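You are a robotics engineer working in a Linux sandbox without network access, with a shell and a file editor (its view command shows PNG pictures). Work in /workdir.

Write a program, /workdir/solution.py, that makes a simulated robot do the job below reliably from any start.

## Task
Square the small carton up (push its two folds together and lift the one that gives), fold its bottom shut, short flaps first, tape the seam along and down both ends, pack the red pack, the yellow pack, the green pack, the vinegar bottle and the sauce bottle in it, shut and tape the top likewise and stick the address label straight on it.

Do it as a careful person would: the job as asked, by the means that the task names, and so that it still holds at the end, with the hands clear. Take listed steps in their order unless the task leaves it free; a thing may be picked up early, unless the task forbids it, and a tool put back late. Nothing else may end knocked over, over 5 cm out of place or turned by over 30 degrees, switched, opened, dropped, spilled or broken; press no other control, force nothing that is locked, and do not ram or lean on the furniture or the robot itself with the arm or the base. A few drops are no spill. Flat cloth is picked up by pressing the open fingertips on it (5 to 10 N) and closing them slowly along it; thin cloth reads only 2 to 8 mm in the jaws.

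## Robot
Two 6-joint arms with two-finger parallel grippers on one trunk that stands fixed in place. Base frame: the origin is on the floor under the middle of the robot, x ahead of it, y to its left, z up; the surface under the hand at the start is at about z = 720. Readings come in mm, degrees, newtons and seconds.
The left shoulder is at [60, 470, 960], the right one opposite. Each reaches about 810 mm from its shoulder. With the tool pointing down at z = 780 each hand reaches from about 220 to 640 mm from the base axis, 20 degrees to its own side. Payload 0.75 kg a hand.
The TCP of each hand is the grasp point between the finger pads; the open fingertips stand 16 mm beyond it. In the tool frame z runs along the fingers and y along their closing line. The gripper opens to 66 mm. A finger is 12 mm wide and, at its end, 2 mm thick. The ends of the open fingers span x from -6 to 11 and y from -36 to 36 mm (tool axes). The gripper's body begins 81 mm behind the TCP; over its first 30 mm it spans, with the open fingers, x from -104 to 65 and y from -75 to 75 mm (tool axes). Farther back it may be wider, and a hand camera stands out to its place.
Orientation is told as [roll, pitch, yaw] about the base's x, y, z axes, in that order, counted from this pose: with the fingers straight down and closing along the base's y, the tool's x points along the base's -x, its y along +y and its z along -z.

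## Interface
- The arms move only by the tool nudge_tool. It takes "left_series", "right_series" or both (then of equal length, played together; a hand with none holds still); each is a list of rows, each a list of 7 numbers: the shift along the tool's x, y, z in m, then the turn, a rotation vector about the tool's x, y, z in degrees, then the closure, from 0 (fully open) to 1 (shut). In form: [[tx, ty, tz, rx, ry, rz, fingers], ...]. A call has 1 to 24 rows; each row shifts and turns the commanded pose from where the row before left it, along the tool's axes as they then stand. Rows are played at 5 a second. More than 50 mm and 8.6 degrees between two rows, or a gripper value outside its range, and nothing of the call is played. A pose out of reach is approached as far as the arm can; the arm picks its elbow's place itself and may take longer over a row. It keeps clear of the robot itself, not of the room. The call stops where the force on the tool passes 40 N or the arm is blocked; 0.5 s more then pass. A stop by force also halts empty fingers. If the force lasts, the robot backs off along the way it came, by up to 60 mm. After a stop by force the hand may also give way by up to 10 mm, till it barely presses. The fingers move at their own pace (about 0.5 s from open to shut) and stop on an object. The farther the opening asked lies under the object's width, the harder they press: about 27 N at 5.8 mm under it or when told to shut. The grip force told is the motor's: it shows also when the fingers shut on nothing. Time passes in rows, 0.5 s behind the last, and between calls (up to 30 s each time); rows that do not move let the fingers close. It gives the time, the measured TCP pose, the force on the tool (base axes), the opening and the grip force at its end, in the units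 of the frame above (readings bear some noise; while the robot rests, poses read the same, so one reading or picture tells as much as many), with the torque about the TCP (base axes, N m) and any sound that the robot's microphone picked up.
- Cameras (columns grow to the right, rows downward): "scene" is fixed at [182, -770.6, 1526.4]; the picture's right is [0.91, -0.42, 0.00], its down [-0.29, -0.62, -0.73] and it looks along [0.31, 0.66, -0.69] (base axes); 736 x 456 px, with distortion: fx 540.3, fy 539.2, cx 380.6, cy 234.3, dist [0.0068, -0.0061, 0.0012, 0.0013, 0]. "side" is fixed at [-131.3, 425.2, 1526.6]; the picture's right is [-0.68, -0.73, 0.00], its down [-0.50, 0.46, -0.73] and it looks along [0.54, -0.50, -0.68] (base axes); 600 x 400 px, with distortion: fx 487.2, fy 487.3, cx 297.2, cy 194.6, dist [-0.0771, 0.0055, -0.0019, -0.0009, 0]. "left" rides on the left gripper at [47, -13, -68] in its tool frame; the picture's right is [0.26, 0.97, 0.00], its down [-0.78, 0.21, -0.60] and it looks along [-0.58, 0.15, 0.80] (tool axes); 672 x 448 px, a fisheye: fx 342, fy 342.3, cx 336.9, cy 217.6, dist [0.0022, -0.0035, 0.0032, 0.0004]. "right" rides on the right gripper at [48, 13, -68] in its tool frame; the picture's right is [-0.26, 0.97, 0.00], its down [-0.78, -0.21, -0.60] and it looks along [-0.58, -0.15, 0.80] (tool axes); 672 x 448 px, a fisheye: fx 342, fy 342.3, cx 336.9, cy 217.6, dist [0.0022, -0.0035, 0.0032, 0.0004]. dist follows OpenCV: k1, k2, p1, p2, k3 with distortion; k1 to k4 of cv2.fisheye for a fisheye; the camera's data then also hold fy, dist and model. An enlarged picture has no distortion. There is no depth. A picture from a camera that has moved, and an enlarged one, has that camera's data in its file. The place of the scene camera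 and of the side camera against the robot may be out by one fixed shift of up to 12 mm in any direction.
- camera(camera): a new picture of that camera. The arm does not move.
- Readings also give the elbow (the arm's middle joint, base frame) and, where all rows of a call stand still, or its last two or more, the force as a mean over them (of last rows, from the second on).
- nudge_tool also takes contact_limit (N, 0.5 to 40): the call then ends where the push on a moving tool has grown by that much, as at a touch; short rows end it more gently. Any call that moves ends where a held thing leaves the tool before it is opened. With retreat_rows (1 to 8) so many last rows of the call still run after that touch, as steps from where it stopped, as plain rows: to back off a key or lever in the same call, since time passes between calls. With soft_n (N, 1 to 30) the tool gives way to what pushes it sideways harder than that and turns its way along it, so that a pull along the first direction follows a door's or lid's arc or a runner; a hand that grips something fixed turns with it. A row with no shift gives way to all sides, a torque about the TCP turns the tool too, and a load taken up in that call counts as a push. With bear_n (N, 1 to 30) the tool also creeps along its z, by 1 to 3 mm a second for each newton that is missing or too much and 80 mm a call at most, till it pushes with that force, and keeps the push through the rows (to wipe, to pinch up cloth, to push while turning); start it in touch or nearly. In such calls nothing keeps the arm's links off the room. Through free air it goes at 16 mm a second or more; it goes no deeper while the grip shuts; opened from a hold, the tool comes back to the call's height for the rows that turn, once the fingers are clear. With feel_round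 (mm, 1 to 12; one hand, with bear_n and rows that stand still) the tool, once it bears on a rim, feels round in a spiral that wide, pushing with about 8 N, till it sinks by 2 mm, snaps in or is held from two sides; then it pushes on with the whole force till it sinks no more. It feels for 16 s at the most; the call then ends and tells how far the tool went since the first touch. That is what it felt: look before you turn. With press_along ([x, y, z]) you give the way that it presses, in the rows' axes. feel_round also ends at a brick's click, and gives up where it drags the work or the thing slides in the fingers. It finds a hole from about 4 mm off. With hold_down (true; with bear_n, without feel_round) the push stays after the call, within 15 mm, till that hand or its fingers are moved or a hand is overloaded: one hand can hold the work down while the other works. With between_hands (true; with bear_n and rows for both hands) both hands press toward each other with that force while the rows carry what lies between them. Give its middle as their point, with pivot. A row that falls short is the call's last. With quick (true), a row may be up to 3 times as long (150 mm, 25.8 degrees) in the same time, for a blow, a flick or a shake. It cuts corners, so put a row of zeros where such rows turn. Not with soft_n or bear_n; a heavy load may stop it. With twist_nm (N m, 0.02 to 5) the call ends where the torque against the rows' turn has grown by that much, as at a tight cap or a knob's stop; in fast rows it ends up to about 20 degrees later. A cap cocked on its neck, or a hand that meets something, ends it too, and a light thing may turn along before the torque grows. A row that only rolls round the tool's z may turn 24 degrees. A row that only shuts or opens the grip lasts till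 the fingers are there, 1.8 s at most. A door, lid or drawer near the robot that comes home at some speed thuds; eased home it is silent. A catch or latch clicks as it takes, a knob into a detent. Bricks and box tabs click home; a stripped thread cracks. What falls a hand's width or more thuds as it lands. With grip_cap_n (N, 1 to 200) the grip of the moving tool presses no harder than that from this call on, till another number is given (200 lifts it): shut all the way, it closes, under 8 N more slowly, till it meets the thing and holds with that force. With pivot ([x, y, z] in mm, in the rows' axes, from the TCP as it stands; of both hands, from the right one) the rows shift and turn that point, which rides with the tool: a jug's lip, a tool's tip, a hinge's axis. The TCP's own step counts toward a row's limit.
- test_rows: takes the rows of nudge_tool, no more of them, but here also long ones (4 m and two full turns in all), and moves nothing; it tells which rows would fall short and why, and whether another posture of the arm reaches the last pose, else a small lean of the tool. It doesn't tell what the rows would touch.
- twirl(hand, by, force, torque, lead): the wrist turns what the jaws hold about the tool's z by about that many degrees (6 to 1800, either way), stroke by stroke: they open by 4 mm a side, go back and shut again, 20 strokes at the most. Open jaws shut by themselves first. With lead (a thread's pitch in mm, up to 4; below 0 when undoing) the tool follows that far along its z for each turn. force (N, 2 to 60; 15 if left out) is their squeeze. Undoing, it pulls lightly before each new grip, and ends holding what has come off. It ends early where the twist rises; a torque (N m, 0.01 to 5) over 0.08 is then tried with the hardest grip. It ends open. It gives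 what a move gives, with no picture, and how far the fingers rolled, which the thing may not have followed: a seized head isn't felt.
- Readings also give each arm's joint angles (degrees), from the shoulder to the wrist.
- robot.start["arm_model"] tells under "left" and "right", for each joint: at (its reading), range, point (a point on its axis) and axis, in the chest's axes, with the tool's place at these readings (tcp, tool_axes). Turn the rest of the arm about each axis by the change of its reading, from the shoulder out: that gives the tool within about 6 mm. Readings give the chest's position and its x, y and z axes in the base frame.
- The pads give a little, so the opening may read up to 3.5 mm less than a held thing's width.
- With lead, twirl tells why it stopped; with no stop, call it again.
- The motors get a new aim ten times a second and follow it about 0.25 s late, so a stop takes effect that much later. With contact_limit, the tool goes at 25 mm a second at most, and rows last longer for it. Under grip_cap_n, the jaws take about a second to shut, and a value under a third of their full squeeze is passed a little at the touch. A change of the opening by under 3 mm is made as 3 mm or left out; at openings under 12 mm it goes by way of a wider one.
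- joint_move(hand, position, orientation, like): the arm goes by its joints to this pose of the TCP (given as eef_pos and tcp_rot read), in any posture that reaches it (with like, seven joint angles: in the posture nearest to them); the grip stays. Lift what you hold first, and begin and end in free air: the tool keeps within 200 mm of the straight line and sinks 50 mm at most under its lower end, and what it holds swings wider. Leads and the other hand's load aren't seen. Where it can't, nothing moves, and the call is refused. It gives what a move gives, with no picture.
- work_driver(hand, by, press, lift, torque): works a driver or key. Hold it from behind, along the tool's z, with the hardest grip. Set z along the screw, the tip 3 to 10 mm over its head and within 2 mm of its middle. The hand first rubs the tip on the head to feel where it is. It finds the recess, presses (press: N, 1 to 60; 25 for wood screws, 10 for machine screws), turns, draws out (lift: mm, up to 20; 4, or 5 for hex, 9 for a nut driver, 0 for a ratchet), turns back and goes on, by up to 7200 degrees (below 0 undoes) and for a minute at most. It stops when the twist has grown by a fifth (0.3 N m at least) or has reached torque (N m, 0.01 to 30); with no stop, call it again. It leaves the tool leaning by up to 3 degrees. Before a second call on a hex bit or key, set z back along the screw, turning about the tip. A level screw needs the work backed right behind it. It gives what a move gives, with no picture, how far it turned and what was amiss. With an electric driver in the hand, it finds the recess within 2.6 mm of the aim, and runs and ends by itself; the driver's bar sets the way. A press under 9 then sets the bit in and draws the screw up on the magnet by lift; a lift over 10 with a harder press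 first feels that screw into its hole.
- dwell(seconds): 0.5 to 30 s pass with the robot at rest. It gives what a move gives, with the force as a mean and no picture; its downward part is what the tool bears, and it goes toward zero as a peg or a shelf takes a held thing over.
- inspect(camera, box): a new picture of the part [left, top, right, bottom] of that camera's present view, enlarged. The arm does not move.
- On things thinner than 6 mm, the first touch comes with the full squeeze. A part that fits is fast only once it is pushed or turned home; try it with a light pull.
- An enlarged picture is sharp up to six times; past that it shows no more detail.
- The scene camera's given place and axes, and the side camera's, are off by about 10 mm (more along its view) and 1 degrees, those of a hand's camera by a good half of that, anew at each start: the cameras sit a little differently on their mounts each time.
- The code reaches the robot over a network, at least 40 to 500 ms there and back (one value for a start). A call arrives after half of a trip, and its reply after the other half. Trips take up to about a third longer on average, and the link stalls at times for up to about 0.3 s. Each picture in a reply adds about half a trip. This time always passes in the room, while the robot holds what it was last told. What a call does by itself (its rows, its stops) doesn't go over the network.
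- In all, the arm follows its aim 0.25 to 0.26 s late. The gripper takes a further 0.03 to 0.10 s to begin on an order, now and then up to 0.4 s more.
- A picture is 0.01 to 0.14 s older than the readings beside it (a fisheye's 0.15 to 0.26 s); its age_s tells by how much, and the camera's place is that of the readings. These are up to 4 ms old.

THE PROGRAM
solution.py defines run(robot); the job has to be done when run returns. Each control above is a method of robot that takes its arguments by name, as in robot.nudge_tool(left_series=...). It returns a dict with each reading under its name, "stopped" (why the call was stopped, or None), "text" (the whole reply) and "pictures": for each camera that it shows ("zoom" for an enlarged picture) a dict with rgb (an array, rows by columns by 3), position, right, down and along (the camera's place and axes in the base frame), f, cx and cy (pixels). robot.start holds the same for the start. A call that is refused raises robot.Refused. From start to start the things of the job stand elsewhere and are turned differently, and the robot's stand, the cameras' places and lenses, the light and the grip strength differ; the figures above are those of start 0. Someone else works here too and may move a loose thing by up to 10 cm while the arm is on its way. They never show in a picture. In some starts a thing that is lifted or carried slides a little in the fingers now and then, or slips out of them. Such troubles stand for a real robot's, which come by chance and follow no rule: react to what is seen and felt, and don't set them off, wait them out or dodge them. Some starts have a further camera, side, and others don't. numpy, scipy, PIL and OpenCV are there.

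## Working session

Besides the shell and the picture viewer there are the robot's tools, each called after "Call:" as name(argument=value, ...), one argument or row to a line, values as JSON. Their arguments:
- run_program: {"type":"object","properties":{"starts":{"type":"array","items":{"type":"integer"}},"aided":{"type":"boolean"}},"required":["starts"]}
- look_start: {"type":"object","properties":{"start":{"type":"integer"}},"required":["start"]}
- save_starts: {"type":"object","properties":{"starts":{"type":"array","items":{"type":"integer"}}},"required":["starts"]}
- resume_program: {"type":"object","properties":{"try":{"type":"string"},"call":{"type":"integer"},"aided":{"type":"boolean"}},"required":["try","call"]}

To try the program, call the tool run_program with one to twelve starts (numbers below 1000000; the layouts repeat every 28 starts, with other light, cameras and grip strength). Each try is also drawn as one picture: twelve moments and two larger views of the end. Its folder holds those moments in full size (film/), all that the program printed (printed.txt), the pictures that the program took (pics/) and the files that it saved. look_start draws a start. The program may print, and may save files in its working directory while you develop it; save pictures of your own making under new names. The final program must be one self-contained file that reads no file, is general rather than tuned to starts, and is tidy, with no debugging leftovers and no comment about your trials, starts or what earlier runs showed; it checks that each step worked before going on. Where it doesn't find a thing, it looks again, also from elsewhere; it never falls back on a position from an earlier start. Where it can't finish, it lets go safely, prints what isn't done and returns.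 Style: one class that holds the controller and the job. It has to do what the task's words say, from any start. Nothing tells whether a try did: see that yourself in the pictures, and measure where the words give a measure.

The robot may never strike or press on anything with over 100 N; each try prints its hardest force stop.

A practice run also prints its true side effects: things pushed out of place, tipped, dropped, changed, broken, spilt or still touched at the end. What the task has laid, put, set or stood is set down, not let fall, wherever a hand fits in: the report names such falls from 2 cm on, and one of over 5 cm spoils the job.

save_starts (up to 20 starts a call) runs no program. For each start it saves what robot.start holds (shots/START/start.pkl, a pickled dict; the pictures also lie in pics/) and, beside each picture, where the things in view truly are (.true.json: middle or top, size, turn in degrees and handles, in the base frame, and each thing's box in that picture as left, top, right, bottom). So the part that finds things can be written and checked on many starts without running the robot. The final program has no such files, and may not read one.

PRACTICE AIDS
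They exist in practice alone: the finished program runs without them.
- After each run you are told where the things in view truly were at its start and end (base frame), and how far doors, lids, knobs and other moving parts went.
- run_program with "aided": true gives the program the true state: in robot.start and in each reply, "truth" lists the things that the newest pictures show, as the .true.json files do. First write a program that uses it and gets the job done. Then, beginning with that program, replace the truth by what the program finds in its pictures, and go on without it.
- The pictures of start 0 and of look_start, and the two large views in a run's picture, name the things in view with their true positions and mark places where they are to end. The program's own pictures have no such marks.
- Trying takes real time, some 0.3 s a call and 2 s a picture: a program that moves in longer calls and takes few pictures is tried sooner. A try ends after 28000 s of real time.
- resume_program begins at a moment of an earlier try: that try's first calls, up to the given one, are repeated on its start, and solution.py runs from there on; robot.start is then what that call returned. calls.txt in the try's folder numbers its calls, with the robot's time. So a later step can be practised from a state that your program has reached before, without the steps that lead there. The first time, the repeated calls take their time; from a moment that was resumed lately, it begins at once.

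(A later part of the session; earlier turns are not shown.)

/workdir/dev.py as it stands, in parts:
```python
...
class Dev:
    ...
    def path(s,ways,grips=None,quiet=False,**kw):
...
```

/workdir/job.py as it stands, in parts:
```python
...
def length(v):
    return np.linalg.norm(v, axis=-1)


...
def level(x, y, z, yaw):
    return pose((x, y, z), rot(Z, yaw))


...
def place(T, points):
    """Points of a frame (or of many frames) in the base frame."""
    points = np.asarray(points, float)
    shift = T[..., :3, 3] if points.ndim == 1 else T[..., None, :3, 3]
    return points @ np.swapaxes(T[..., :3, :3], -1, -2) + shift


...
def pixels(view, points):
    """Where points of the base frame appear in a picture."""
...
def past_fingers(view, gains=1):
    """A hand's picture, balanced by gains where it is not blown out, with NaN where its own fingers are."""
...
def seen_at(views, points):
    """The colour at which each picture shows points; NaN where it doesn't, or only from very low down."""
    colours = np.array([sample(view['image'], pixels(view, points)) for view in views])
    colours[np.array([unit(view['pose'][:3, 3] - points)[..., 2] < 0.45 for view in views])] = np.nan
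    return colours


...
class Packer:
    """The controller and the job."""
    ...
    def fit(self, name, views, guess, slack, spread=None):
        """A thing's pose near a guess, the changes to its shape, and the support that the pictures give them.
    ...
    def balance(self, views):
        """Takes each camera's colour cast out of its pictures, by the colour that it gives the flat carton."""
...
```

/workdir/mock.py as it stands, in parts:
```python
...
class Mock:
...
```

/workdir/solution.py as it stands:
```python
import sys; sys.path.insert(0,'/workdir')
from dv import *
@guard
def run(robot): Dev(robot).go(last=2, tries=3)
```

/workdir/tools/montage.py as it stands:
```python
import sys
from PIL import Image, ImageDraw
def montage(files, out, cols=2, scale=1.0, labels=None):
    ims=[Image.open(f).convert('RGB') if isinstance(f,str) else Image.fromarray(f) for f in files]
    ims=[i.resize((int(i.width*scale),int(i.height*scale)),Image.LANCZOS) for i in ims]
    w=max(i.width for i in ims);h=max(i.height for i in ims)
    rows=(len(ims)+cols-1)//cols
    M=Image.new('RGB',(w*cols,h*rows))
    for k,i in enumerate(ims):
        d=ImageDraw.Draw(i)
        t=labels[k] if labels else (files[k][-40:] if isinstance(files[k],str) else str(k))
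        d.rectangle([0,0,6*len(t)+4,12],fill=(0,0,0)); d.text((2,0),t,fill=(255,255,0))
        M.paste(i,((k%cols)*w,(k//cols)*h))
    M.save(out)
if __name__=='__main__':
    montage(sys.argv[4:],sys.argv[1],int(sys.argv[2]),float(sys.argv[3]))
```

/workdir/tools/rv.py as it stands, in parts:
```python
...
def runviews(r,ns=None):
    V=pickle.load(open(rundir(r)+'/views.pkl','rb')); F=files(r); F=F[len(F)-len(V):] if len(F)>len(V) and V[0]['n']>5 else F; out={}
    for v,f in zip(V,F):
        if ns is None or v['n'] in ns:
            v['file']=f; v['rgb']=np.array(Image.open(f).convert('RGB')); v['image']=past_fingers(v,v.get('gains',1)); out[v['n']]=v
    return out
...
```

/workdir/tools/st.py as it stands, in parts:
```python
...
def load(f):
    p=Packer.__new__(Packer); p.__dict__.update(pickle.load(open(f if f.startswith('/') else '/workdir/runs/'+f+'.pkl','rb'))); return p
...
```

```bash
cd /workdir && cat /tmp/wb2.py; echo ------; cat /tmp/y.py; echo -----; cat tools/rv.py; ls runs/104_start139 runs/104_start139/pics | head -40; grep -v '^      ' runs/104_start139/log.txt | head -14 | cut -c1-200
```

```text
import sys; sys.path.insert(0,'/workdir/tools')
from rv import *
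import mock,io,contextlib
np.set_printoptions(precision=2)
for r in sys.argv[1:]:
    ns=[v['n'] for v in pickle.load(open(r+'/views.pkl','rb'))[:16]]; V=list(runviews(r,ns).values())
    p=Packer(mock.Mock(0)); sup={}
    def adopt(name,T,c,s,p=p): sup[name]=s; return Packer.adopt(p,name,T,c,s)
    p.adopt=adopt; p.look_for=lambda *a,**k:None
    try: p.find_all(V)
    except KeyError as e: print('lost',e)
    W=pickle.load(open(r+('/s1.pkl' if os.path.exists(r+'/s1.pkl') else '/sx.pkl'),'rb'))['things']
    print(r[-3:],*['%.2f'%(p.gains[h].mean()) for h in HANDS],*[f"{n[:3]}{s*100:.0f}"+(f"!{length((p.things[n]-W[n])[:2,3]):.0f}" if n in W and n in p.things and length((p.things[n]-W[n])[:2,3])>4 else '') for n,s in sup.items()],'edge %.0f'%(p.things['far side']-W['far side'])[0,3])
------
import sys; sys.path.insert(0,'/workdir/tools')
from rv import *
import mock
for r in sys.argv[1:]:
    ns=[v['n'] for v in pickle.load(open(r+'/views.pkl','rb'))[:16]]; V=list(runviews(r,ns).values())
    p=Packer(mock.Mock(0)); S=pickle.load(open(r+('/s1.pkl' if os.path.exists(r+'/s1.pkl') else '/sx.pkl'),'rb')); p.things=dict(S['things']); p.balance(V); t=S['_T']['yellow pack']['centre']
    G=candidates(V,MODELS['yellow pack'],726,t[:2],(160,160),YAWS['yellow pack'],6); o=[]
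    for g in G:
        T,_,s=p.fit('yellow pack',V,g,5); part=place(T,MODELS['yellow pack'][0][1]); P=part.mean(0)+0.6*(part-part.mean(0))
        m=vote(likeness(seen_at(V,P),'yellow')).mean(); b=vote(likeness(seen_at(V,place(T,[(x,0,z) for x in(-20,0,20) for z in(20,45,70)])),'yellow')).mean()
        o.append((length(T[:2,3]-t[:2])<12,s,m,b))
    o=np.array(o); k=o[:,0]>0; f=lambda a:' '.join('%.2f'%x for x in a[(a[:,1]*np.maximum(a[:,2]-a[:,3],0)).argmax(),1:]) if len(a) else '-'
    print(r[-3:],f(o[k]),'|',f(o[~k]))
-----
import sys,pickle,glob; sys.path.insert(0,'/workdir'); sys.path.insert(0,'/workdir/tools')
from dv import *
from PIL import Image
from montage import montage
def rundir(r): return sorted(glob.glob(f'/workdir/runs/{r}*'))[0] if '/' not in r else r
def files(r): return [f for f in sorted(glob.glob(rundir(r)+'/pics/*.png'),key=lambda f:int(f.split('/')[-1].split('_')[0])) if '/000_' not in f and ('left' in f or 'right' in f)]
def runviews(r,ns=None):
    V=pickle.load(open(rundir(r)+'/views.pkl','rb')); F=files(r); F=F[len(F)-len(V):] if len(F)>len(V) and V[0]['n']>5 else F; out={}
    for v,f in zip(V,F):
        if ns is None or v['n'] in ns:
            v['file']=f; v['rgb']=np.array(Image.open(f).convert('RGB')); v['image']=past_fingers(v,v.get('gains',1)); out[v['n']]=v
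    return out
if __name__=='__main__':
    ns=[int(a) for a in sys.argv[4:]]; V=runviews(sys.argv[1],ns); montage([V[n]['rgb'] for n in ns],'/workdir/view/m.png',int(sys.argv[2]),float(sys.argv[3]),[str(n) for n in ns])
runs/104_start139:
calls.txt
film
film.png
log.txt
pics
printed.txt
s0.pkl
s1.pkl
solution.py
sx.pkl
views.pkl

runs/104_start139/pics:
000_left.json
000_left.png
000_right.json
000_right.png
000_scene.json
000_scene.png
000_side.json
000_side.png
004_left.json
004_left.png
005_right.json
005_right.png
010_left.json
010_left.png
011_right.json
011_right.png
017_left.json
017_left.png
018_right.json
018_right.png
023_left.json
023_left.png
024_right.json
024_right.png
029_left.json
029_left.png
== 0 finding the things call 0 t 0 cpu 1
agreeing 1810
   saw flat carton [36, 40, 41] 0.44 at [488 -95 722] -83 err [0.4 5.4 1.5] 1.2
   saw tray [36, 40, 41] 0.38 at [555 311 726] 129
   saw label [36, 40, 41] 0.49 at [ 531 -359  796] -102 err [3.1 6.9 1.3] 0.4
   saw gun [36, 40, 41] 0.30 at [ 594 -525  720] 11 err [2.5 7.4 0.1] 0.8
   saw card [36, 40, 41] 0.32 at [ 752 -279  724] 7
   saw red pack [36, 40, 41] 0.47 at [635 324 729] 127 err [-5.3  3.3  2.6] 1.2
   saw yellow pack [36, 40, 41] 0.27 at [587 378 723] 129 err [  5.1 104.   -3.5] 0.1
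   saw green pack [36, 40, 41] 0.41 at [520 230 728] 133 err [-2.9  3.1  2.4] 0.6
   saw vinegar bottle [36, 40, 41] 0.25 at [553 381 730] 0 err [-3.6  4.8  3.9] 0.0
   saw sauce bottle [36, 40, 41] 0.31 at [483 322 729] 0 err [-3.7  3.3  3.1] 0.0
zero [-1.3 -0.2 -0.2  2.   2.4 -0.7] [-0.2 -0.4  0.4  2.4 -2.   0.4]
== 1 squaring the carton up call 41 t 46 cpu 32
```

```bash
cd /workdir && cat src/m_carry.py src/m_flaps.py
```

```text
    # ------------------------------------------------------------------ carrying the box between the hands

    def upper_end(self):
        """Which end of the standing box is up: 0 for its top, 1 for its bottom."""
        return int(self.things['box'][2, 2] < 0)

    def note_flaps(self, short, long):
        """Notes the angles at which the upper flaps now stand. Folded flaps hold the box square."""
        flaps = self.flaps.copy()
        flaps[self.upper_end()] = short, short, long, long
        self.note_form(0, flaps)

    def note_form(self, shear, flaps):
        """Notes how far the box is out of square, the angles of all its flaps, and the room that it then takes."""
        self.shear, self.flaps = shear, flaps
        top, bottom = np.interp(flaps[:, 2:].min(1), [20, 50, 85], [144, 122, 70])
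        self.shapes['box'] = ((226, 156, top + bottom), (0, 0, (top - bottom) / 2))

    def box_points(self, spacing):
        size, middle = np.array(self.shapes['box'])
        return block_points(*np.column_stack([middle - size / 2, middle + size / 2]), spacing)

    def box_way(self, box, goal, turn, n):
        """Level frames and box poses on the way to (x, y, yaw), rolled about u by `turn`, just clear of the table."""
        k = np.r_[0, np.linspace(0, 1, n), 1]
        start = np.r_[box[:2, 3], yaw_of(box)]
        track = start + np.outer(k, np.array(goal) - start)
        frames = pose(track * [1, 1, 0], rot(Z, track[:, 2]))
        turns = rot(X, turn * k) @ rot(Z, -start[2]) @ box[:3, :3]
        depth = -(self.box_points(999) @ np.swapaxes(turns, 1, 2))[..., 2].min(1)
        frames[:, 2, 3] = TABLE + depth + np.r_[0, [16] * n, 0]
        return frames, frames @ pose(R=turns), k

    @staticmethod
    def end_touch(hand, grip, turn, k):
        """Tool poses in the box's level frame for a hand that presses on an end wall while the box rolls."""
        lean, first, last = grip[:3]
        inward, rise = SIDE[hand] * X, 30 * (Z + (turn != 0) * rot(X, -turn) @ Z) + (hand == 'right') * 3 * Z
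        R = rot(X, first + (last - first) * k) @ axes(sin(lean) * inward - cos(lean) * Z, x=-inward)
        return touching(rot(X, turn * k) @ rise - 113.5 * inward, R, END_TIP)

    def plan_carry(self, box, goal, turn, least=0):
        """The room that there is for a carry and, if that is more than `least`, the best grips.

        The left hand rolls the box on two fingertips, set aslant so that they also keep it square; the
        right one is a pivot. Both lean far out, where their rubber pads touch the card. A grip is the
        lean, the slant at the beginning and at the end, and the wrist's bend.
        """
        frames, boxes, k = self.box_way(box, goal, turn, 7)
        room = distance(place(boxes, self.box_points(30)), self.obstacles('box', 'table'))[1:].min() + 5
        room = min(room, self.inland(frames[-1, :3, 3]) - 65)
        slants = itertools.product((0, -30, 25), repeat=2) if turn else [(a, a) for a in (0, 20, -20, 35)]
        choices = {'left': [(lean, slant - turn / 2, slant + turn / 2) for lean in (65, 58)
                            for slant in (-15, 0, -30, 15, -45)],
                   'right': [(lean, *slant) for slant in slants for lean in (58, 64, 54)]}
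        grips, own, blocks = {}, block(np.eye(4), *self.shapes['box']), self.obstacles('box')
        self.dbg={'box':round(room)}  # dev
        for hand in HANDS:
            if room <= least:
                break
            tools = frames @ np.array([self.end_touch(hand, grip, turn, k) for grip in choices[hand]])
            points = hand_points(0 if turn and hand == 'right' else OPENING, 30)
            clear = pose(-20 * SIDE[hand] * frames[[0, -1], :3, 0] + 40 * Z) @ tools[:, [0, -1]]
            paths = np.concatenate([clear[:, :1], tools, clear[:, 1:]], axis=1)
            scores = np.minimum([ease(hand, paths, points, blocks, bend) for bend in (1, -1)],
                                distance(place((inv(boxes) @ tools)[:, 1::3], points), [own]).min(1) + 20).T
            self.dbg[hand]=round(scores.max())  # dev
            best = np.minimum(scores, 22).argmax()
            grips[hand], room = (*choices[hand][best // 2], 1 - 2 * int(best % 2)), min(room, scores.max())
        return room, grips

    def carry(self, goal, turn):
        """Takes the box between the hands, rolls it and sets it down at (x, y, yaw)."""
        room, grips = self.plan_carry(self.things['box'], goal, turn)
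        print('carry', goal, turn, round(room), grips)  # dev
        if room <= 0:
            raise Trouble('there is no room to turn the carton')
        openings = {'left': OPENING, 'right': 0 if turn else OPENING}
        self.travel({h: inverse(h, self.frame('box') @ pose((-20 * SIDE[h], 0, 40))
                                @ self.end_touch(h, grips[h], turn, np.zeros(())), grips[h][3]) for h in HANDS}, openings)
        self.confirm('box', *HANDS)
        frames, boxes, k = self.box_way(self.things['box'], goal, turn, 25 if turn else 13)
        tools = {h: frames @ self.end_touch(h, grips[h], turn, k) for h in HANDS}

        def at(i, out=0.0, up=0.0):
            return {h: pose(up * Z - out * SIDE[h] * frames[i, :3, 0]) @ tools[h][i] for h in HANDS}

        def squeeze(i, force):
            return {h: (SIDE[h] * force * frames[i, :3, 0], END_TIP) for h in HANDS}

        self.move(at(0, 20), free=True)
        self.settle(at(0, 8))
        self.move(at(0), rows=3, push=squeeze(0, 2))
        self.move(at(0), rows=4, push=squeeze(0, 14))
        self.note('squeezed')  # dev
        self.rolls = sorted({0, turn})
        self.move(at(1, up=4), rows=4)
        self.note('lifted')  # dev
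        for i in range(2, len(k) - 1, 6):
            self.follow({h: pose(4 * Z) @ tools[h][i:i + 6] for h in HANDS}, push=squeeze(i + 5, 14))
            self.note(i, frame=frames[i + 5])  # dev
        self.move(at(-1, up=-2), rows=6)
        self.note('down', frame=frames[-1])  # dev
        self.move(at(-1), rows=4, push=squeeze(-1, 0))
        self.move(at(-1, 20), step=7)
        self.move(at(-1, 20, 40), free=True)
        self.things['box'], self.rolls = boxes[-1], sorted({0, -turn})
        self.look_for('box', *HANDS)
        self.rolls = [0]
        if gap(self.things['box'], boxes[-1])[1] > 45:
            raise Trouble('the carton slipped')

    def plan_rolls(self, turn, goal):
        """The room for bringing the box to (x, y, yaw), rolled by `turn`, and the carries: one, or two with a stop."""
        box = self.things['box']
        best = (self.plan_carry(box, goal, turn)[0] + 4 if abs(turn) < 180 else 0, [(goal, turn)])
        stops = itertools.product((30, 60, 0, 90, -30), (0, 40, -40), (-80, -65, -50))
        pairs = ((-90, -90), (90, 90)) if abs(turn) == 180 else {(turn, 0), (0, turn)}
        for turns, (dx, dy, yaw) in itertools.product(pairs, stops):
            if best[0] > 14:
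                break
            stop = np.r_[(box[:2, 3] + goal[:2]) / 2 + (dx, dy), yaw]
            room = self.plan_carry(box, stop, turns[0], best[0])[0]
            if room > best[0]:
                room = min(room, self.plan_carry(self.box_way(box, stop, turns[0], 2)[1][-1], goal, turns[1], best[0])[0])
            if room > best[0]:
                best = (room, [(stop, turns[0]), (goal, turns[1])])
        return best

    def station_room(self, frames):
        """How well the hands, the gun and the box itself fit in if the box is worked on in these level frames."""
        frames, blocks, gunless = frames[:, None], self.obstacles('box'), self.obstacles('box', 'gun')
        feet = place(frames[:, 0], block_points((-113, 113), (-78, 78), (0, 0), 26))
        feet[..., 2] = TABLE + 12
        guns, hand = self.gun_on_box(sum(TAPE_WAY.values(), [])), hand_points(OPENING, 18)
        stowing = [pose((u, w, z), rot(Y, tilt) @ rot(Z, -90)) @ self.top_grip(name, lean, offset)
                   for name, (u, w, tilt, lean, offset) in STOWAGE.items() for z in (-64, 158)]
        ways = [(h, stroke) for h in HANDS for stroke in self.flap_strokes(h)]
        ways += [('left', [pose(50 * Z) @ T, T]) for T in (self.hold_touch(90), self.side_hold())]
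        ways += [('right', guns @ self.gun_grip(52))]
        ways += [('right', stowing[k:k + 2]) for k in range(0, 10, 2) if frames[0, 0, 2, 3] < TABLE + 100]
        rooms = [ease(h, frames @ np.array(way), hand, gunless if len(way) > 9 else blocks)
                 for h, way in ways]
        return np.min(rooms + [distance(feet, self.obstacles('box', 'table')) + 4, self.inland(frames[:, 0, :3, 3]) - 72,
                               distance(place(frames @ guns, GUN_POINTS), gunless[:1] + gunless[2:]).min(1) + 14], axis=0)

    def stations(self, height):
        """Places (x, y, yaw) to work on a box whose middle is at a height, best first, and the room at each.

        The upright box stands more to the right, which leaves room beside it for handing the goods over.
        """
        places = np.array(list(itertools.product(range(325, 431, 15), range(-175, -54, 15), (-45, -41, -36))), float)
        rooms = self.station_room(pose(places * [1, 1, 0] + height * Z, rot(Z, places[:, 2])))
        order = np.argsort(-rooms + (height < TABLE + 100) * np.maximum(places[:, 1] + 135, 0) / 5)
        return places[order], rooms[order]

    def shift_box(self, turn, places, rooms):
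        """Carries the box to the first of the places that it can well be brought to, or else to the best."""
        best, tried = (0, None), []
        for goal, room in zip(places, rooms):
            if room > best[0] + 2 and best[0] < 6 and all(length(goal[:2] - other) > 25 for other in tried):
                tried.append(goal[:2])
                way_room, carries = self.plan_rolls(turn, goal)
                best = max(best, (min(room, way_room), carries), key=lambda way: way[0])
        if not best[1]:
            raise Trouble('there is no room to work on the carton')
        print('station',best[1][-1][0],round(best[0]))  # dev
        for goal, turn in best[1]:
            self.carry(goal, turn)

    def bring_to_station(self):
        """Shifts the standing box if it stands where the hands do not fit in."""
        for _ in range(2):
            here = self.station_room(self.frame('box')[None])[0]
            places, rooms = self.stations(self.things['box'][2, 3]) if here < 4 else (None, [0])
            print('room',round(here),round(rooms[0]))  # dev
            if here > rooms[0] - 6:
                return
            self.shift_box(0, places, rooms)

    def stand_box(self, up):
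        """Stands the box at a work place with its top up (1) or down (-1)."""
        top = (inv(self.frame('box')) @ self.things['box'])[:3, 2]
        turn = 90 * round(wrap(90 * up - atan(top[2], top[1])) / 90)
        size, middle = self.shapes['box']
        if turn:
            self.shift_box(turn, *self.stations(TABLE + size[2] / 2 - up * middle[2]))
    # ------------------------------------------------------------------ folding the flaps

    @staticmethod
    def flap_touch(hinge, inward, R, tip, angle, radius):
        """Tool pose that puts a fingertip on a flap folded by an angle, that fingertip, and the way it pushes."""
        radial, normal = sin(angle) * inward + cos(angle) * Z, cos(angle) * inward - sin(angle) * Z
        return touching(hinge + radius * radial - 2 * normal, R, tip), tip, normal

    def short_touch(self, hand, angle):
        s = SIDE[hand]
        R = axes(-Z + s * X * tan(25) - s * Y * tan(8), y=-X)
        return self.flap_touch(np.array([-110 * s, 0, 64]), s * X, R, (3, 18 * s, 16), angle, 56 - angle / 45)

    def long_touch(self, hand, angle, opening=36):
        s = SIDE[hand]
        R = axes(-Z - s * Y * tan(22) + s * X * tan(32), y=s * Y)
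        return self.flap_touch(np.array([-18 * s, 75 * s, 68]), -s * Y, R, (3, opening / 2, 16), angle, 59 - angle / 13)

    @staticmethod
    def straddle(hand, roll):
        """A hand across a long flap's end: one finger lies on the short flap, the other rolls over the long one."""
        across = sin(roll) * np.array([-sin(29), 0, cos(29)]) - cos(roll) * Y
        T = touching((75, -42, 63), axes((-cos(29), 0, -sin(29)), y=across), (3, -34, 16))
        return pose(R=rot(Z, 180 * (hand == 'left'))) @ T

    def flap_strokes(self, hand):
        """The poses that a hand goes through in folding the flaps, stroke by stroke."""
        return [[pose(50 * Z) @ self.short_touch(hand, -12)[0], *(self.short_touch(hand, a)[0] for a in (-12, 45, 98))],
                [pose(90 * Z) @ self.straddle(hand, 35), *(self.straddle(hand, roll) for roll in (35, 65, 95)),
                 self.straddle(hand, 62) @ pose(-80 * Z)],
                [pose(55 * Z) @ self.long_touch(hand, 8)[0], *(self.long_touch(hand, a)[0] for a in (8, 45, 90))]]

    def fold_short_flaps(self, box):
        """Both hands crease a short flap each."""
        self.settle({h: box @ self.short_touch(h, -12)[0] for h in HANDS}, tolerance=2)
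        for angle in (-4, 4, 12, 20, 28, 36, 44, 52, 60, 75, 90, 97):
            touches = {h: self.short_touch(h, angle) for h in HANDS}
            force = np.interp(angle, [0, 15, 90], [0, 6, 4])
            self.move({h: box @ t[0] for h, t in touches.items()}, rows=3,
                      push={h: (force * box[:3, :3] @ t[2], t[1]) for h, t in touches.items()})
        self.note('short', frame=box)  # dev
        self.move({h: box @ self.short_touch(h, 45)[0] for h in HANDS}, step=10, push=dict.fromkeys(HANDS, NO_PUSH))
        self.move({h: box @ pose(52 * Z) @ self.short_touch(h, -12)[0] for h in HANDS},
                  opening=dict.fromkeys(HANDS, OPENING), free=True)

    def start_long_flaps(self, box):
        """The hands hold the short flaps down from the ends and roll the long ones half over them."""
        self.come_down({h: pose(32 * Z) @ box @ self.straddle(h, 35) for h in HANDS}, 60, OPENING)
        self.move({h: box @ self.straddle(h, 35) for h in HANDS}, rows=7, push=dict.fromkeys(HANDS, (-13 * Z, TIP)))
        for roll in (50, 62, 72, 82, 89, 95):
            inward = np.interp(roll, [50, 85], [0, 3.5]) * box[:3, 1]
            self.move({h: box @ self.straddle(h, roll) for h in HANDS}, rows=4,
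                      push={h: (-SIDE[h] * inward - 14 * Z, TIP) for h in HANDS})
            if roll>70: self.note(('roll',roll), frame=box)  # dev

    def leave_straddle(self, box, hand, roll):
        self.move({hand: box @ self.straddle(hand, roll)}, rows=5, push={hand: (-6 * Z, TIP)})
        self.move({hand: pose(4 * Z) @ box @ self.straddle(hand, roll)}, rows=3, push={hand: NO_PUSH})
        self.move({hand: self.wanted(hand) @ pose(-80 * Z)}, step=10)
        self.shift({hand: 50 * Z}, free=True)

    def fold_long_flap(self, box, hand):
        """Folds a long flap flat and stays on it. The pad bears down along the flap, so that the box stays."""
        self.come_down({hand: box @ self.long_touch(hand, 8)[0]}, 55, 36)
        angle, extra = 14.0, 0.0
        for _ in range(20):
            angle = min(angle + 9, 90)
            T, tip, normal = self.long_touch(hand, angle)
            normal = box[:3, :3] @ normal
            force = np.interp(angle, [22, 48], [0, 8]) + extra
            down = min(0.6, tan(90 - angle)) * np.cross(SIDE[hand] * box[:3, 0], normal)
            self.move({hand: box @ T}, rows=3, push={hand: (force * (normal + down), tip)})
            at = place(inv(box) @ self.tool(hand), tip)
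            reached = atan(75 - SIDE[hand] * at[1], at[2] - 68) + 2
            extra = np.clip(extra + 0.7 * self.shortfall(hand, normal) @ normal, -4, 7)
            self.note(('long', round(angle), round(reached), round(extra)), [hand], frame=box)  # dev
            if reached > 82:
                break
            angle = min(angle, reached + 2)
        else:
            raise Trouble('a long flap does not fold')
        self.follow({hand: [box @ self.long_touch(hand, 90, width)[0] for width in (30, 24, 18, 12, 12)]},
                    opening={hand: [30, 24, 18, 12, 12]}, push={hand: (-17 * Z, TIP)})

    def fold_flaps(self):
        """Folds the upper flaps, short ones first, and creases them.

        A long flap jams on short ones that have sprung back, so these are held down till it lies over them.
        One hand always holds the box down while the other folds.
        """
        self.bring_to_station()
        box = self.hover('box', {h: pose(50 * Z) @ self.short_touch(h, -12)[0] for h in HANDS}, 36)
        folded = self.flaps[self.upper_end(), 2:].max()
        if folded < 20:
            self.fold_short_flaps(box)
        if folded < 42:
            self.start_long_flaps(box)
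        for hand in HANDS:
            if folded < 42:
                self.leave_straddle(box, hand, 62)
            self.note('out', frame=box)  # dev
            self.fold_long_flap(box, hand)
            self.note('flat', frame=box)  # dev
        for angle, force in ((75, 5), (60, 1), (42, 0)):
            touches = {h: self.long_touch(h, angle, 12) for h in HANDS}
            self.move({h: box @ t[0] for h, t in touches.items()}, rows=4,
                      push={h: (-force * Z, t[1]) for h, t in touches.items()})
            self.note(angle, frame=box)  # dev
        self.move({h: self.wanted(h) @ pose(-60 * Z) for h in HANDS}, free=True)
        self.note_flaps(87, 52)
        self.look_for('box', *HANDS)
        if self.flaps[self.upper_end()].min() < 35:
            raise Trouble('a flap has sprung back')

    @staticmethod
    def hold_touch(angle, u=-30):
        """The left hand with a fingertip on each long flap."""
        return touching((u, 0, 70 + 54 * cos(angle)), axes(-Z + X * tan(42), x=-X), (9, 0, 16))

    def shut_flaps(self):
        """The left hand presses both long flaps shut and stays on them. Returns the box's level frame."""
        box = self.hover('box', {'left': pose(52 * Z) @ self.hold_touch(42)}, OPENING)
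        self.settle({'left': pose(12 * Z) @ box @ self.hold_touch(42)}, tolerance=2)
        for angle, force in ((50, 2), (58, 7), (66, 11), (75, 14), (85, 17), (90, 20)):
            self.move({'left': box @ self.hold_touch(angle)}, rows=3, push={'left': (-force * Z, TIP)},
                      opening={'left': min(OPENING, 150 - 108 * sin(angle))})
        self.note_flaps(90, 90)
        return box
```

```bash
cd /workdir && cat src/m_tape.py src/m_label.py
```

```text
    # ------------------------------------------------------------------ taping

    @staticmethod
    def gun_grip(lean):
        """Tool pose in the gun's frame. The gun's weight turns it in the jaws till its tail rests on the hand."""
        return pose((-42, -17, 25), axes((sin(lean), 0, -cos(lean)), y=-Y))

    @staticmethod
    def gun_on_box(way):
        """Poses of the gun in the box's level frame along rows of the roller's way."""
        way = np.asarray(way, float)
        return touching(np.outer(way[:, 0], X) + np.outer(way[:, 1], Z), rot(Y, way[:, 2]) @ rot(X, 90), ROLLER)

    @staticmethod
    def side_hold():
        """The left hand on the far flap, clear of the gun."""
        inward = rot(Z, -58) @ X
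        return touching((-15, 58, 70), axes(inward * tan(53) - Z, x=inward), END_TIP)

    def take_gun(self):
        """Picks the gun up with the right hand."""
        gun = self.hover('gun', {'right': pose(70 * Z) @ self.gun_grip(48)}, OPENING)
        self.settle({'right': gun @ self.gun_grip(48)})
        self.seize('right', 'gun', self.gun_grip(52), GUN_POINTS, (16, 28))
        self.load['right'] = (3.7, place(inv(self.gun_grip(52)), (30, -5, 29)))
        self.shift({'right': 40 * Z}, step=6)
        self.shift({'right': 60 * Z}, step=15)

    def roll_tape(self, box, way, until=None):
        """Runs the roller along a part of its way, or till a sound comes. True if it came.

        The left hand takes half of the thrust. Where the roller sinks in farther than planned or drifts
        aside, the way is shifted. Stretches on which no tape is heard to unwind are noted.
        """
        grip = self.taken['right'][2]
        roller, across = pose(place(inv(grip), ROLLER)), box[:3, 1]
        for stop in way:
            force, gun = self.firmness * box[:3, :3] @ [stop[3], 0, stop[4]], box @ self.gun_on_box([stop])[0]
            inward, self.heard = force / max(length(force), 5), ''
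            self.sunk *= force.any()
            target = pose(self.sunk * inward + self.aside * across + GUN_GIVE * (force @ gun[:3, 1]) * gun[:3, 1])
            start, target = self.wanted('right') @ roller, target @ gun @ grip @ roller
            far = gap(start, target)[0]
            rows = max(3, int(far / (7 if force.any() else 16)))
            self.follow({'right': between(start, target, rows) @ inv(roller), 'left': [self.wanted('left')] * rows},
                        push={'right': (force, roller[:3, 3]), 'left': (-20 * Z - force * [0.5, 0.5, 0], TIP)})
            miss = (self.tool('right') @ roller - target)[:3, 3]
            self.sunk = np.clip(self.sunk + 0.7 * (length(force) > 5) * miss @ inward, -12, 12)
            self.aside = np.clip(self.aside - 0.4 * (self.aside + miss @ across), -6, 6)
            self.silence.append(0 if 'rip' in self.heard else self.silence[-1] + far)
            self.gunnote((np.array(stop), round(self.sunk)), box, grip)  # dev
            if until and until in self.heard:
                return True
        return False

    def sight_gun(self):
        """The left hand's camera, which looks along the seam, shows how the gun has shifted in the jaws."""
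        name, home, grip, least = self.taken['right']
        T, _, support = self.fit(name, self.photos('left'), self.tool('right') @ inv(grip), 0, (6, 1, 8, 1, 5, 0.5))
        print('   grip %.2f'%support,place(grip@inv(self.tool('right'))@T,ROLLER)-ROLLER,rotvec((grip@inv(self.tool('right'))@T)[:3,:3]))  # dev
        if support > 0.08:
            self.taken['right'] = (name, home, inv(T) @ self.tool('right'), least)

    def start_tape(self, box):
        """Presses the roller on the right end, under the seam, till the tape sticks there."""
        self.travel({'right': box @ self.gun_on_box(TAPE_WAY['show'])[0] @ self.taken['right'][2]})
        for _ in range(3):
            self.aside = 0.0
            self.roll_tape(box, TAPE_WAY['show'][1:])
            self.sight_gun()
            if self.roll_tape(box, TAPE_WAY['stick'], until='rip'):
                return
            self.roll_tape(box, TAPE_WAY['stick'][:1])
        raise Trouble('the tape does not stick')

    def tape_seam(self):
        """Holds the long flaps shut and tapes up one end, along the seam and down the other end.

        The tape rips off its roll as long as it sticks, and snaps when the gun is tipped onto its blade.
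        """
        self.bring_to_station()
        self.take_gun()
        box = self.shut_flaps()
        self.start_tape(box)
        self.silence = [0.0]
        self.roll_tape(box, TAPE_WAY['up'] + TAPE_WAY['along'])
        self.shift({'left': 8 * Z}, rows=4, push={'left': NO_PUSH})
        self.shift({'left': 30 * Z}, opening={'left': 16})
        self.travel({'left': pose(35 * Z) @ box @ self.side_hold()})
        self.move({'left': box @ self.side_hold()}, rows=5)
        self.move({'left': box @ self.side_hold()}, rows=3, push={'left': (-20 * Z, TIP)})
        self.roll_tape(box, TAPE_WAY['on'] + TAPE_WAY['down'])
        unbroken = max(self.silence) < 85
        print('silence', round(max(self.silence)))  # dev
        self.roll_tape(box, TAPE_WAY['cut'], until='snap')
        self.roll_tape(box, TAPE_WAY['off'])
        self.shift({'left': 8 * Z}, rows=4, push={'left': NO_PUSH})
        self.shift({'left': 50 * Z})
        self.rest('left')
        for T in self.gun_on_box(TAPE_WAY['back']):
            self.move({'right': box @ T @ self.taken['right'][2]}, free=True)
        self.put_back('right')
        if not (unbroken and self.is_taped()):
            self.firmness = 1.15
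            raise Trouble('the tape does not lie along the seam and down both ends')

    def is_taped(self):
        """Looks at the box from both ends, for tape on the seam and on the upper 35 mm of each end."""
        yaw, views = yaw_of(self.things['box']), []
        for turn, far in ((0, 340), (25, 370)):
            views += self.look(self.things['box'][:3, 3] + 30 * Z, far, {'left': yaw + 180 + turn, 'right': yaw - turn}, 42)
            if len(views) < 2 or not self.find_box(views, (40, 40)):
                views += self.look_for('box', *HANDS)
            box, shares = self.frame('box'), []
            for way, normal in ((((-100, 0, 70), (100, 0, 70)), Z), (((-112, 0, 62), (-112, 0, 33)), -X),
                                (((112, 0, 62), (112, 0, 33)), X)):
                points = place(box, along([way], 4)[0])
                facing = [view for view in views if unit(view['pose'][:3, 3] - points[0]) @ box[:3, :3] @ normal > 0.15]
                match = np.fmax.reduce(likeness(seen_at(facing, points), 'tape')) if facing else np.zeros(0)
                shares.append((np.sum(match > 0.15) + 0.1) / (np.sum(match >= 0) + 0.1))
                self.tapenote(facing, box, way)  # dev
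            print('taped', np.array(shares))  # dev
            if min(shares) > 0.7:
                return True
        return False
    # ------------------------------------------------------------------ the label

    @staticmethod
    def label_pinch(pitch, slant, side):
        """Tool pose, in the label's frame, that pinches its free end and bends it up by the pitch."""
        return pose((0, -19, 0), rot(X, -pitch)) @ touching((0, -23, 0), rot(Z, slant) @ axes(Y, x=side * X), TIP)

    def plan_label(self):
        """The room for peeling the label off and rolling it onto the box, and how to do both.

        The first way is given in the label's frame, with the opening at which the lower finger passes
        under its end; the second in the box's, with the label's place.
        """
        box, label, blocks, best = self.frame('box'), self.things['label'], self.obstacles('label'), (-np.inf,)
        peel = pose([(0, 0, -9), (0, 0, 0), (0, -6, 16), (0, -18, 42), (0, -30, 70), (0, -36, 100)])
        roll = pose([(0, 76 - 76 * cos(a), 76 * sin(a) + 1.5 + 30 * (a > 50)) for a in (51, 50, 40, 30, 20, 10, 0)])
        places = [pose((0, w, 70), rot(Z, yaw)) for w in (33, -33) for yaw in (90, -90)]
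        for slant, side in itertools.product((0, -20, 20, -40, 40, -60, 60), (1, -1)):
            takes, lays = [], []
            for pitch, bend in itertools.product((25, 34, 43), (1, -1)):
                way, opening = peel @ self.label_pinch(pitch, slant, side), 76 * sin(pitch) - 18 * cos(pitch) + 16
                way = np.concatenate([[way[0] @ pose(-35 * Z)], way])
                room = ease('right', label @ way, hand_points(opening, 18), blocks, bend)
                takes.append((min(room, 18) - abs(pitch - 30) / 6, room, (way, bend, opening)))
            for at, pitch, bend in itertools.product(places, (34, 42), (1, -1)):
                way = at @ roll @ self.label_pinch(pitch, slant, side)
                way = np.concatenate([way, [way[-1] @ pose(-35 * Z)]])
                room = ease('right', box @ way, hand_points(32, 18), blocks, bend) + 6
                lays.append((min(room, 14) - abs(pitch - 32) / 3, room, (way, bend, at)))
            take, lay = (max(options, key=lambda option: option[0]) for options in (takes, lays))
            room = min(take[1], lay[1])
            score = take[0] + lay[0] - abs(slant) / 10 + 3 * min(room - 4, 0)
            if score > best[0]:
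                best = (score, room, take[2], lay[2])
                self.dbg=(slant,side,round(float(take[1])),round(float(lay[1])),round(take[2][2]))  # dev
        return best[1:]

    def make_room_for_label(self):
        """Shifts the box to where it neither bars the way to the label nor is out of the way itself."""
        box, rooms = self.things['box'], []
        places = np.r_[box[:2, 3], yaw_of(box)] + [(x, y, 0) for y in (45, 90, -45) for x in (0, -35, 35)]
        for x, y, yaw in places:
            self.things['box'] = level(x, y, box[2, 3], yaw)
            rooms.append(min(self.plan_label()[0], 12))
        self.things['box'], order = box, np.argsort(np.negative(rooms), kind='stable')
        self.shift_box(0, places[order], np.array(rooms)[order])

    def peel_label(self, way, bend, opening):
        """Pinches the label's free end and lifts it off its feeder."""
        self.travel({'right': inverse('right', self.things['label'] @ way[0], bend)}, opening={'right': opening})
        self.settle({'right': self.things['label'] @ way[0]})
        self.confirm('label', 'right')
        way = self.things['label'] @ way
        self.settle({'right': way[1]})
        self.move({'right': way[2]}, rows=3, opening={'right': [opening - 12, 8, 0]})
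        self.move({'right': way[2]}, rows=3)
        self.lab('shut',self.things['label'])  # dev
        for T in way[3:]:
            self.move({'right': T}, step=6)
        self.lab('off',self.things['label'])  # dev

    def lay_label(self, way, bend, at):
        """Rolls the label onto the box. The left hand holds it down while the right one lets go."""
        box = self.frame('box')
        self.held['right'] = block_points((-60, 60), (-25, 25), (20, 115), 40)
        self.travel({'right': inverse('right', box @ way[0], bend)})
        self.held['right'] = np.zeros((0, 3))
        self.settle({'right': box @ way[0]})
        self.settle({'right': box @ way[1]})
        self.see('hover',box@at)  # dev
        for T in way[2:-1]:
            self.move({'right': box @ T}, rows=3)
        u, w, _ = place(at, (0, 12, 0))
        hold = box @ pose(w * Y) @ self.hold_touch(90, u)
        self.come_down({'left': pose(8 * Z) @ hold}, 30, 40)
        self.move({'left': hold}, rows=4, push={'left': (-8 * Z, TIP)})
        self.see('held',box@at)  # dev
        self.drive({'right': [self.goal['right']] * 3}, opening={'right': 12})
        self.move({'right': box @ way[-1]}, step=5)
        self.see('out',box@at)  # dev
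        self.draw_back('right')
        self.shift({'left': 30 * Z}, step=8, push={'left': NO_PUSH})
        self.rest('left')
        self.see('free',box@at)  # dev

    def press_label(self, w):
        """Dabs the label down from its middle to both ends."""
        dabs = [self.frame('box') @ touching((u, w, 70), axes(-Z + Y * tan(10), x=-X), TIP)
                for u in (0, -19, -38, -50, 19, 38, 50)]
        self.come_down({'right': pose(25 * Z) @ dabs[0]}, 30, 50)
        for T in dabs:
            self.move({'right': pose(25 * Z) @ T}, free=True)
            self.move({'right': T}, rows=4)
            self.move({'right': T}, rows=3, push={'right': (-10 * Z, TIP)})
            self.move({'right': pose(25 * Z) @ T}, rows=3, push={'right': NO_PUSH})

    def stick_label(self):
        """Sticks the label along the box's top and makes sure that it lies there, straight."""
        self.look_for('label', 'right')
        if self.plan_label()[0] < 4:
            self.make_room_for_label()
        room, take, lay = self.plan_label()
        print('label', self.dbg)  # dev
        if room < -2:
            raise Trouble('the label is out of reach')
        self.peel_label(*take)
        self.lay_label(*lay)
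        self.press_label(lay[2][1, 3])
        at, views = self.frame('box') @ lay[2], []
        self.see('done',at)  # dev
        for hand in ('right', 'left'):
            views += self.look(at[:3, 3], 270, {hand: 92 * SIDE[hand]}, 70)
            T, _, support = self.fit('stuck label', views, at, 9)
            print('stuck %.2f'%support,(inv(at)@T)[:3,3],round(yaw_of(inv(at)@T),1))  # dev
            if support > 0.25 and gap(T, at)[1] < 8:
                return
        raise Trouble('the label is not seen straight on the box')
```

```bash
cd /workdir && python3 tools/rv.py runs/104_start139 2 1.0 4 17 23 29; cat build.py
```

```text
"""Concatenates src/ into job.py (the self-contained program)."""
import glob
mod=''.join(open(f).read() for f in sorted(glob.glob('/workdir/src/[a-l]_*.py')))
order=['control','plan','sight','find','hold','square','carry','flaps','tape','pack','label','job']
import os
meth='\n'.join(open(f'/workdir/src/m_{n}.py').read() for n in order if os.path.exists(f'/workdir/src/m_{n}.py'))
open('/workdir/job.py','w').write(mod+'\n\nclass Packer:\n    """The controller and the job."""\n\n'+meth+'\n\ndef run(robot):\n    Packer(robot).work()\n')
open('/workdir/final.py','w').write(''.join(l for l in open('/workdir/job.py') if not l.rstrip().endswith('# dev')))Traceback (most recent call last):
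  File "/workdir/tools/rv.py", line 14, in <module>
    ns=[int(a) for a in sys.argv[4:]]; V=runviews(sys.argv[1],ns); montage([V[n]['rgb'] for n in ns],'/workdir/view/m.png',int(sys.argv[2]),float(sys.argv[3]),[str(n) for n in ns])
                                                                            ~^^^
KeyError: 17
```

```bash
cd /workdir && python3 - <<'E'
import sys; sys.path.insert(0,'tools')
from rv import *
V=runviews('runs/104_start139'); print([(n,v['hand']) for n,v in V.items()][:16])
L=[v for v in V.values() if v['hand']=='left'][:8]
ims=[]
for v in L:
    uv=pixels(v,np.array([[560,300,790.]]))[0]
    if not (0<uv[0]<672 and 0<uv[1]<448): continue
    x,y=int(np.clip(uv[0],150,522)),int(np.clip(uv[1],120,328)); ims.append(v['rgb'][y-120:y+120,x-150:x+150])
montage(ims,'view/m.png',3,1.5,[str(i) for i in range(len(ims))])
E
```

```text
[(4, 'left'), (5, 'right'), (9, 'left'), (10, 'right'), (15, 'left'), (16, 'right'), (20, 'left'), (21, 'right'), (25, 'left'), (26, 'right'), (30, 'left'), (31, 'right'), (35, 'left'), (36, 'right'), (40, 'left'), (41, 'right')]
```

View /workdir/view/m.png

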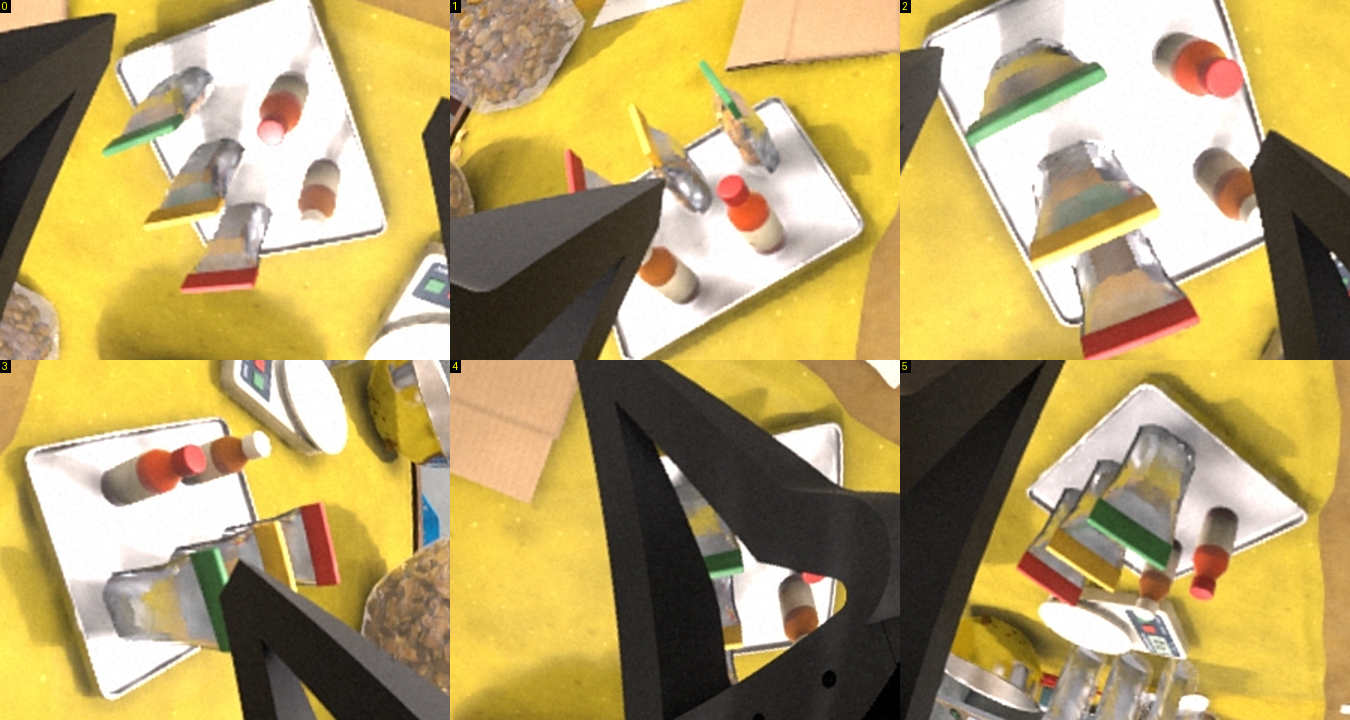

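```bash
cd /workdir && cat > /tmp/yc.py <<'E'
import sys; sys.path.insert(0,'/workdir/tools')
from rv import *
import mock
np.set_printoptions(precision=2)
def sh(rgb):
    l=np.log(rgb+10); return np.stack([l[...,0]-l[...,1],l[...,1]-l[...,2],l.mean(-1)],-1)
for r in sys.argv[1:]:
    ns=[v['n'] for v in pickle.load(open(r+'/views.pkl','rb'))[:16]]; V=[v for v in runviews(r,ns).values() if v['hand']=='left']+[v for v in runviews(r,ns).values() if v['hand']=='right']
    p=Packer(mock.Mock(0)); S=pickle.load(open(r+('/s1.pkl' if os.path.exists(r+'/s1.pkl') else '/sx.pkl'),'rb')); p.things=dict(S['things'])
    for v in V: v['image']=past_fingers(v,1)
    p.balance(V); t=S['_T']['yellow pack']; T=p.things['yellow pack']
    if length(T[:2,3]-t['centre'][:2])>15: T,_,_=p.fit('yellow pack',V,level(*t['centre'][:2],726,t['yaw']),5)
    c=sh(seen_at(V,place(T,[(x,0,z) for x in(-25,-12,0,12,25) for z in(100,105,109)]))).reshape(-1,3); c=c[~np.isnan(c[:,0])]
    k=sh(seen_at(V,place(p.things['tray'],[(x,y,0) for x in(-115,115) for y in range(-100,101,20)]))).reshape(-1,3); k=k[(k[:,1]>.6)]
    print(r[-3:],'hdr',np.percentile(c[:,0],[10,50,90]),np.median(c[:,1:],0),'cloth',np.percentile(k[:,0],[10,50,90]),np.median(k[:,1:],0))
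E
python3 /tmp/yc.py runs/104_start* runs/102_start{8,9,17} 2>&1 | grep -v Warn
```

```text
Traceback (most recent call last):
  File "/tmp/yc.py", line 11, in <module>
    p.balance(V); t=S['_T']['yellow pack']; T=p.things['yellow pack']
                                              ~~~~~~~~^^^^^^^^^^^^^^^
KeyError: 'yellow pack'
```

```bash
cd /workdir && python3 /tmp/yc.py runs/104_start{116,122,125,126,127,130,131,132,136,138,139} runs/102_start{8,9,17} 2>&1 | grep -v Warn
```

```text
116 hdr [-0.    0.22  0.26] [0.87 4.63] cloth [0.09 0.1  0.12] [1.01 4.83]
122 hdr [0.09 0.21 0.26] [0.98 4.69] cloth [0.09 0.1  0.13] [0.97 4.82]
125 hdr [0.   0.11 0.22] [0.74 5.26] cloth [0.1  0.1  0.11] [1.   4.79]
126 hdr [0.05 0.18 0.26] [0.91 4.97] cloth [0.1  0.11 0.12] [1.01 4.8 ]
127 hdr [0.1  0.17 0.26] [0.8  5.18] cloth [0.09 0.1  0.11] [0.98 4.85]
130 hdr [0.1  0.19 0.22] [0.87 4.84] cloth [0.1  0.11 0.12] [0.99 4.76]
131 hdr [0.   0.13 0.22] [0.75 5.16] cloth [0.09 0.11 0.12] [0.99 4.78]
132 hdr [0.02 0.15 0.29] [0.81 4.82] cloth [0.1  0.1  0.12] [0.96 4.78]
136 hdr [0.05 0.19 0.25] [0.94 4.83] cloth [0.09 0.1  0.12] [0.93 4.87]
138 hdr [0.11 0.21 0.28] [0.9  4.76] cloth [0.1  0.11 0.11] [0.98 4.84]
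139 hdr [0.   0.08 0.23] [0.79 5.29] cloth [0.1  0.1  0.12] [0.9 4.9]
rt8 hdr [0.08 0.17 0.25] [0.91 5.  ] cloth [0.09 0.11 0.12] [1.   4.79]
rt9 hdr [0.12 0.21 0.26] [0.95 4.77] cloth [0.1  0.1  0.12] [0.95 4.85]
t17 hdr [0.12 0.2  0.25] [0.96 4.73] cloth [0.1  0.11 0.12] [0.92 4.89]
```

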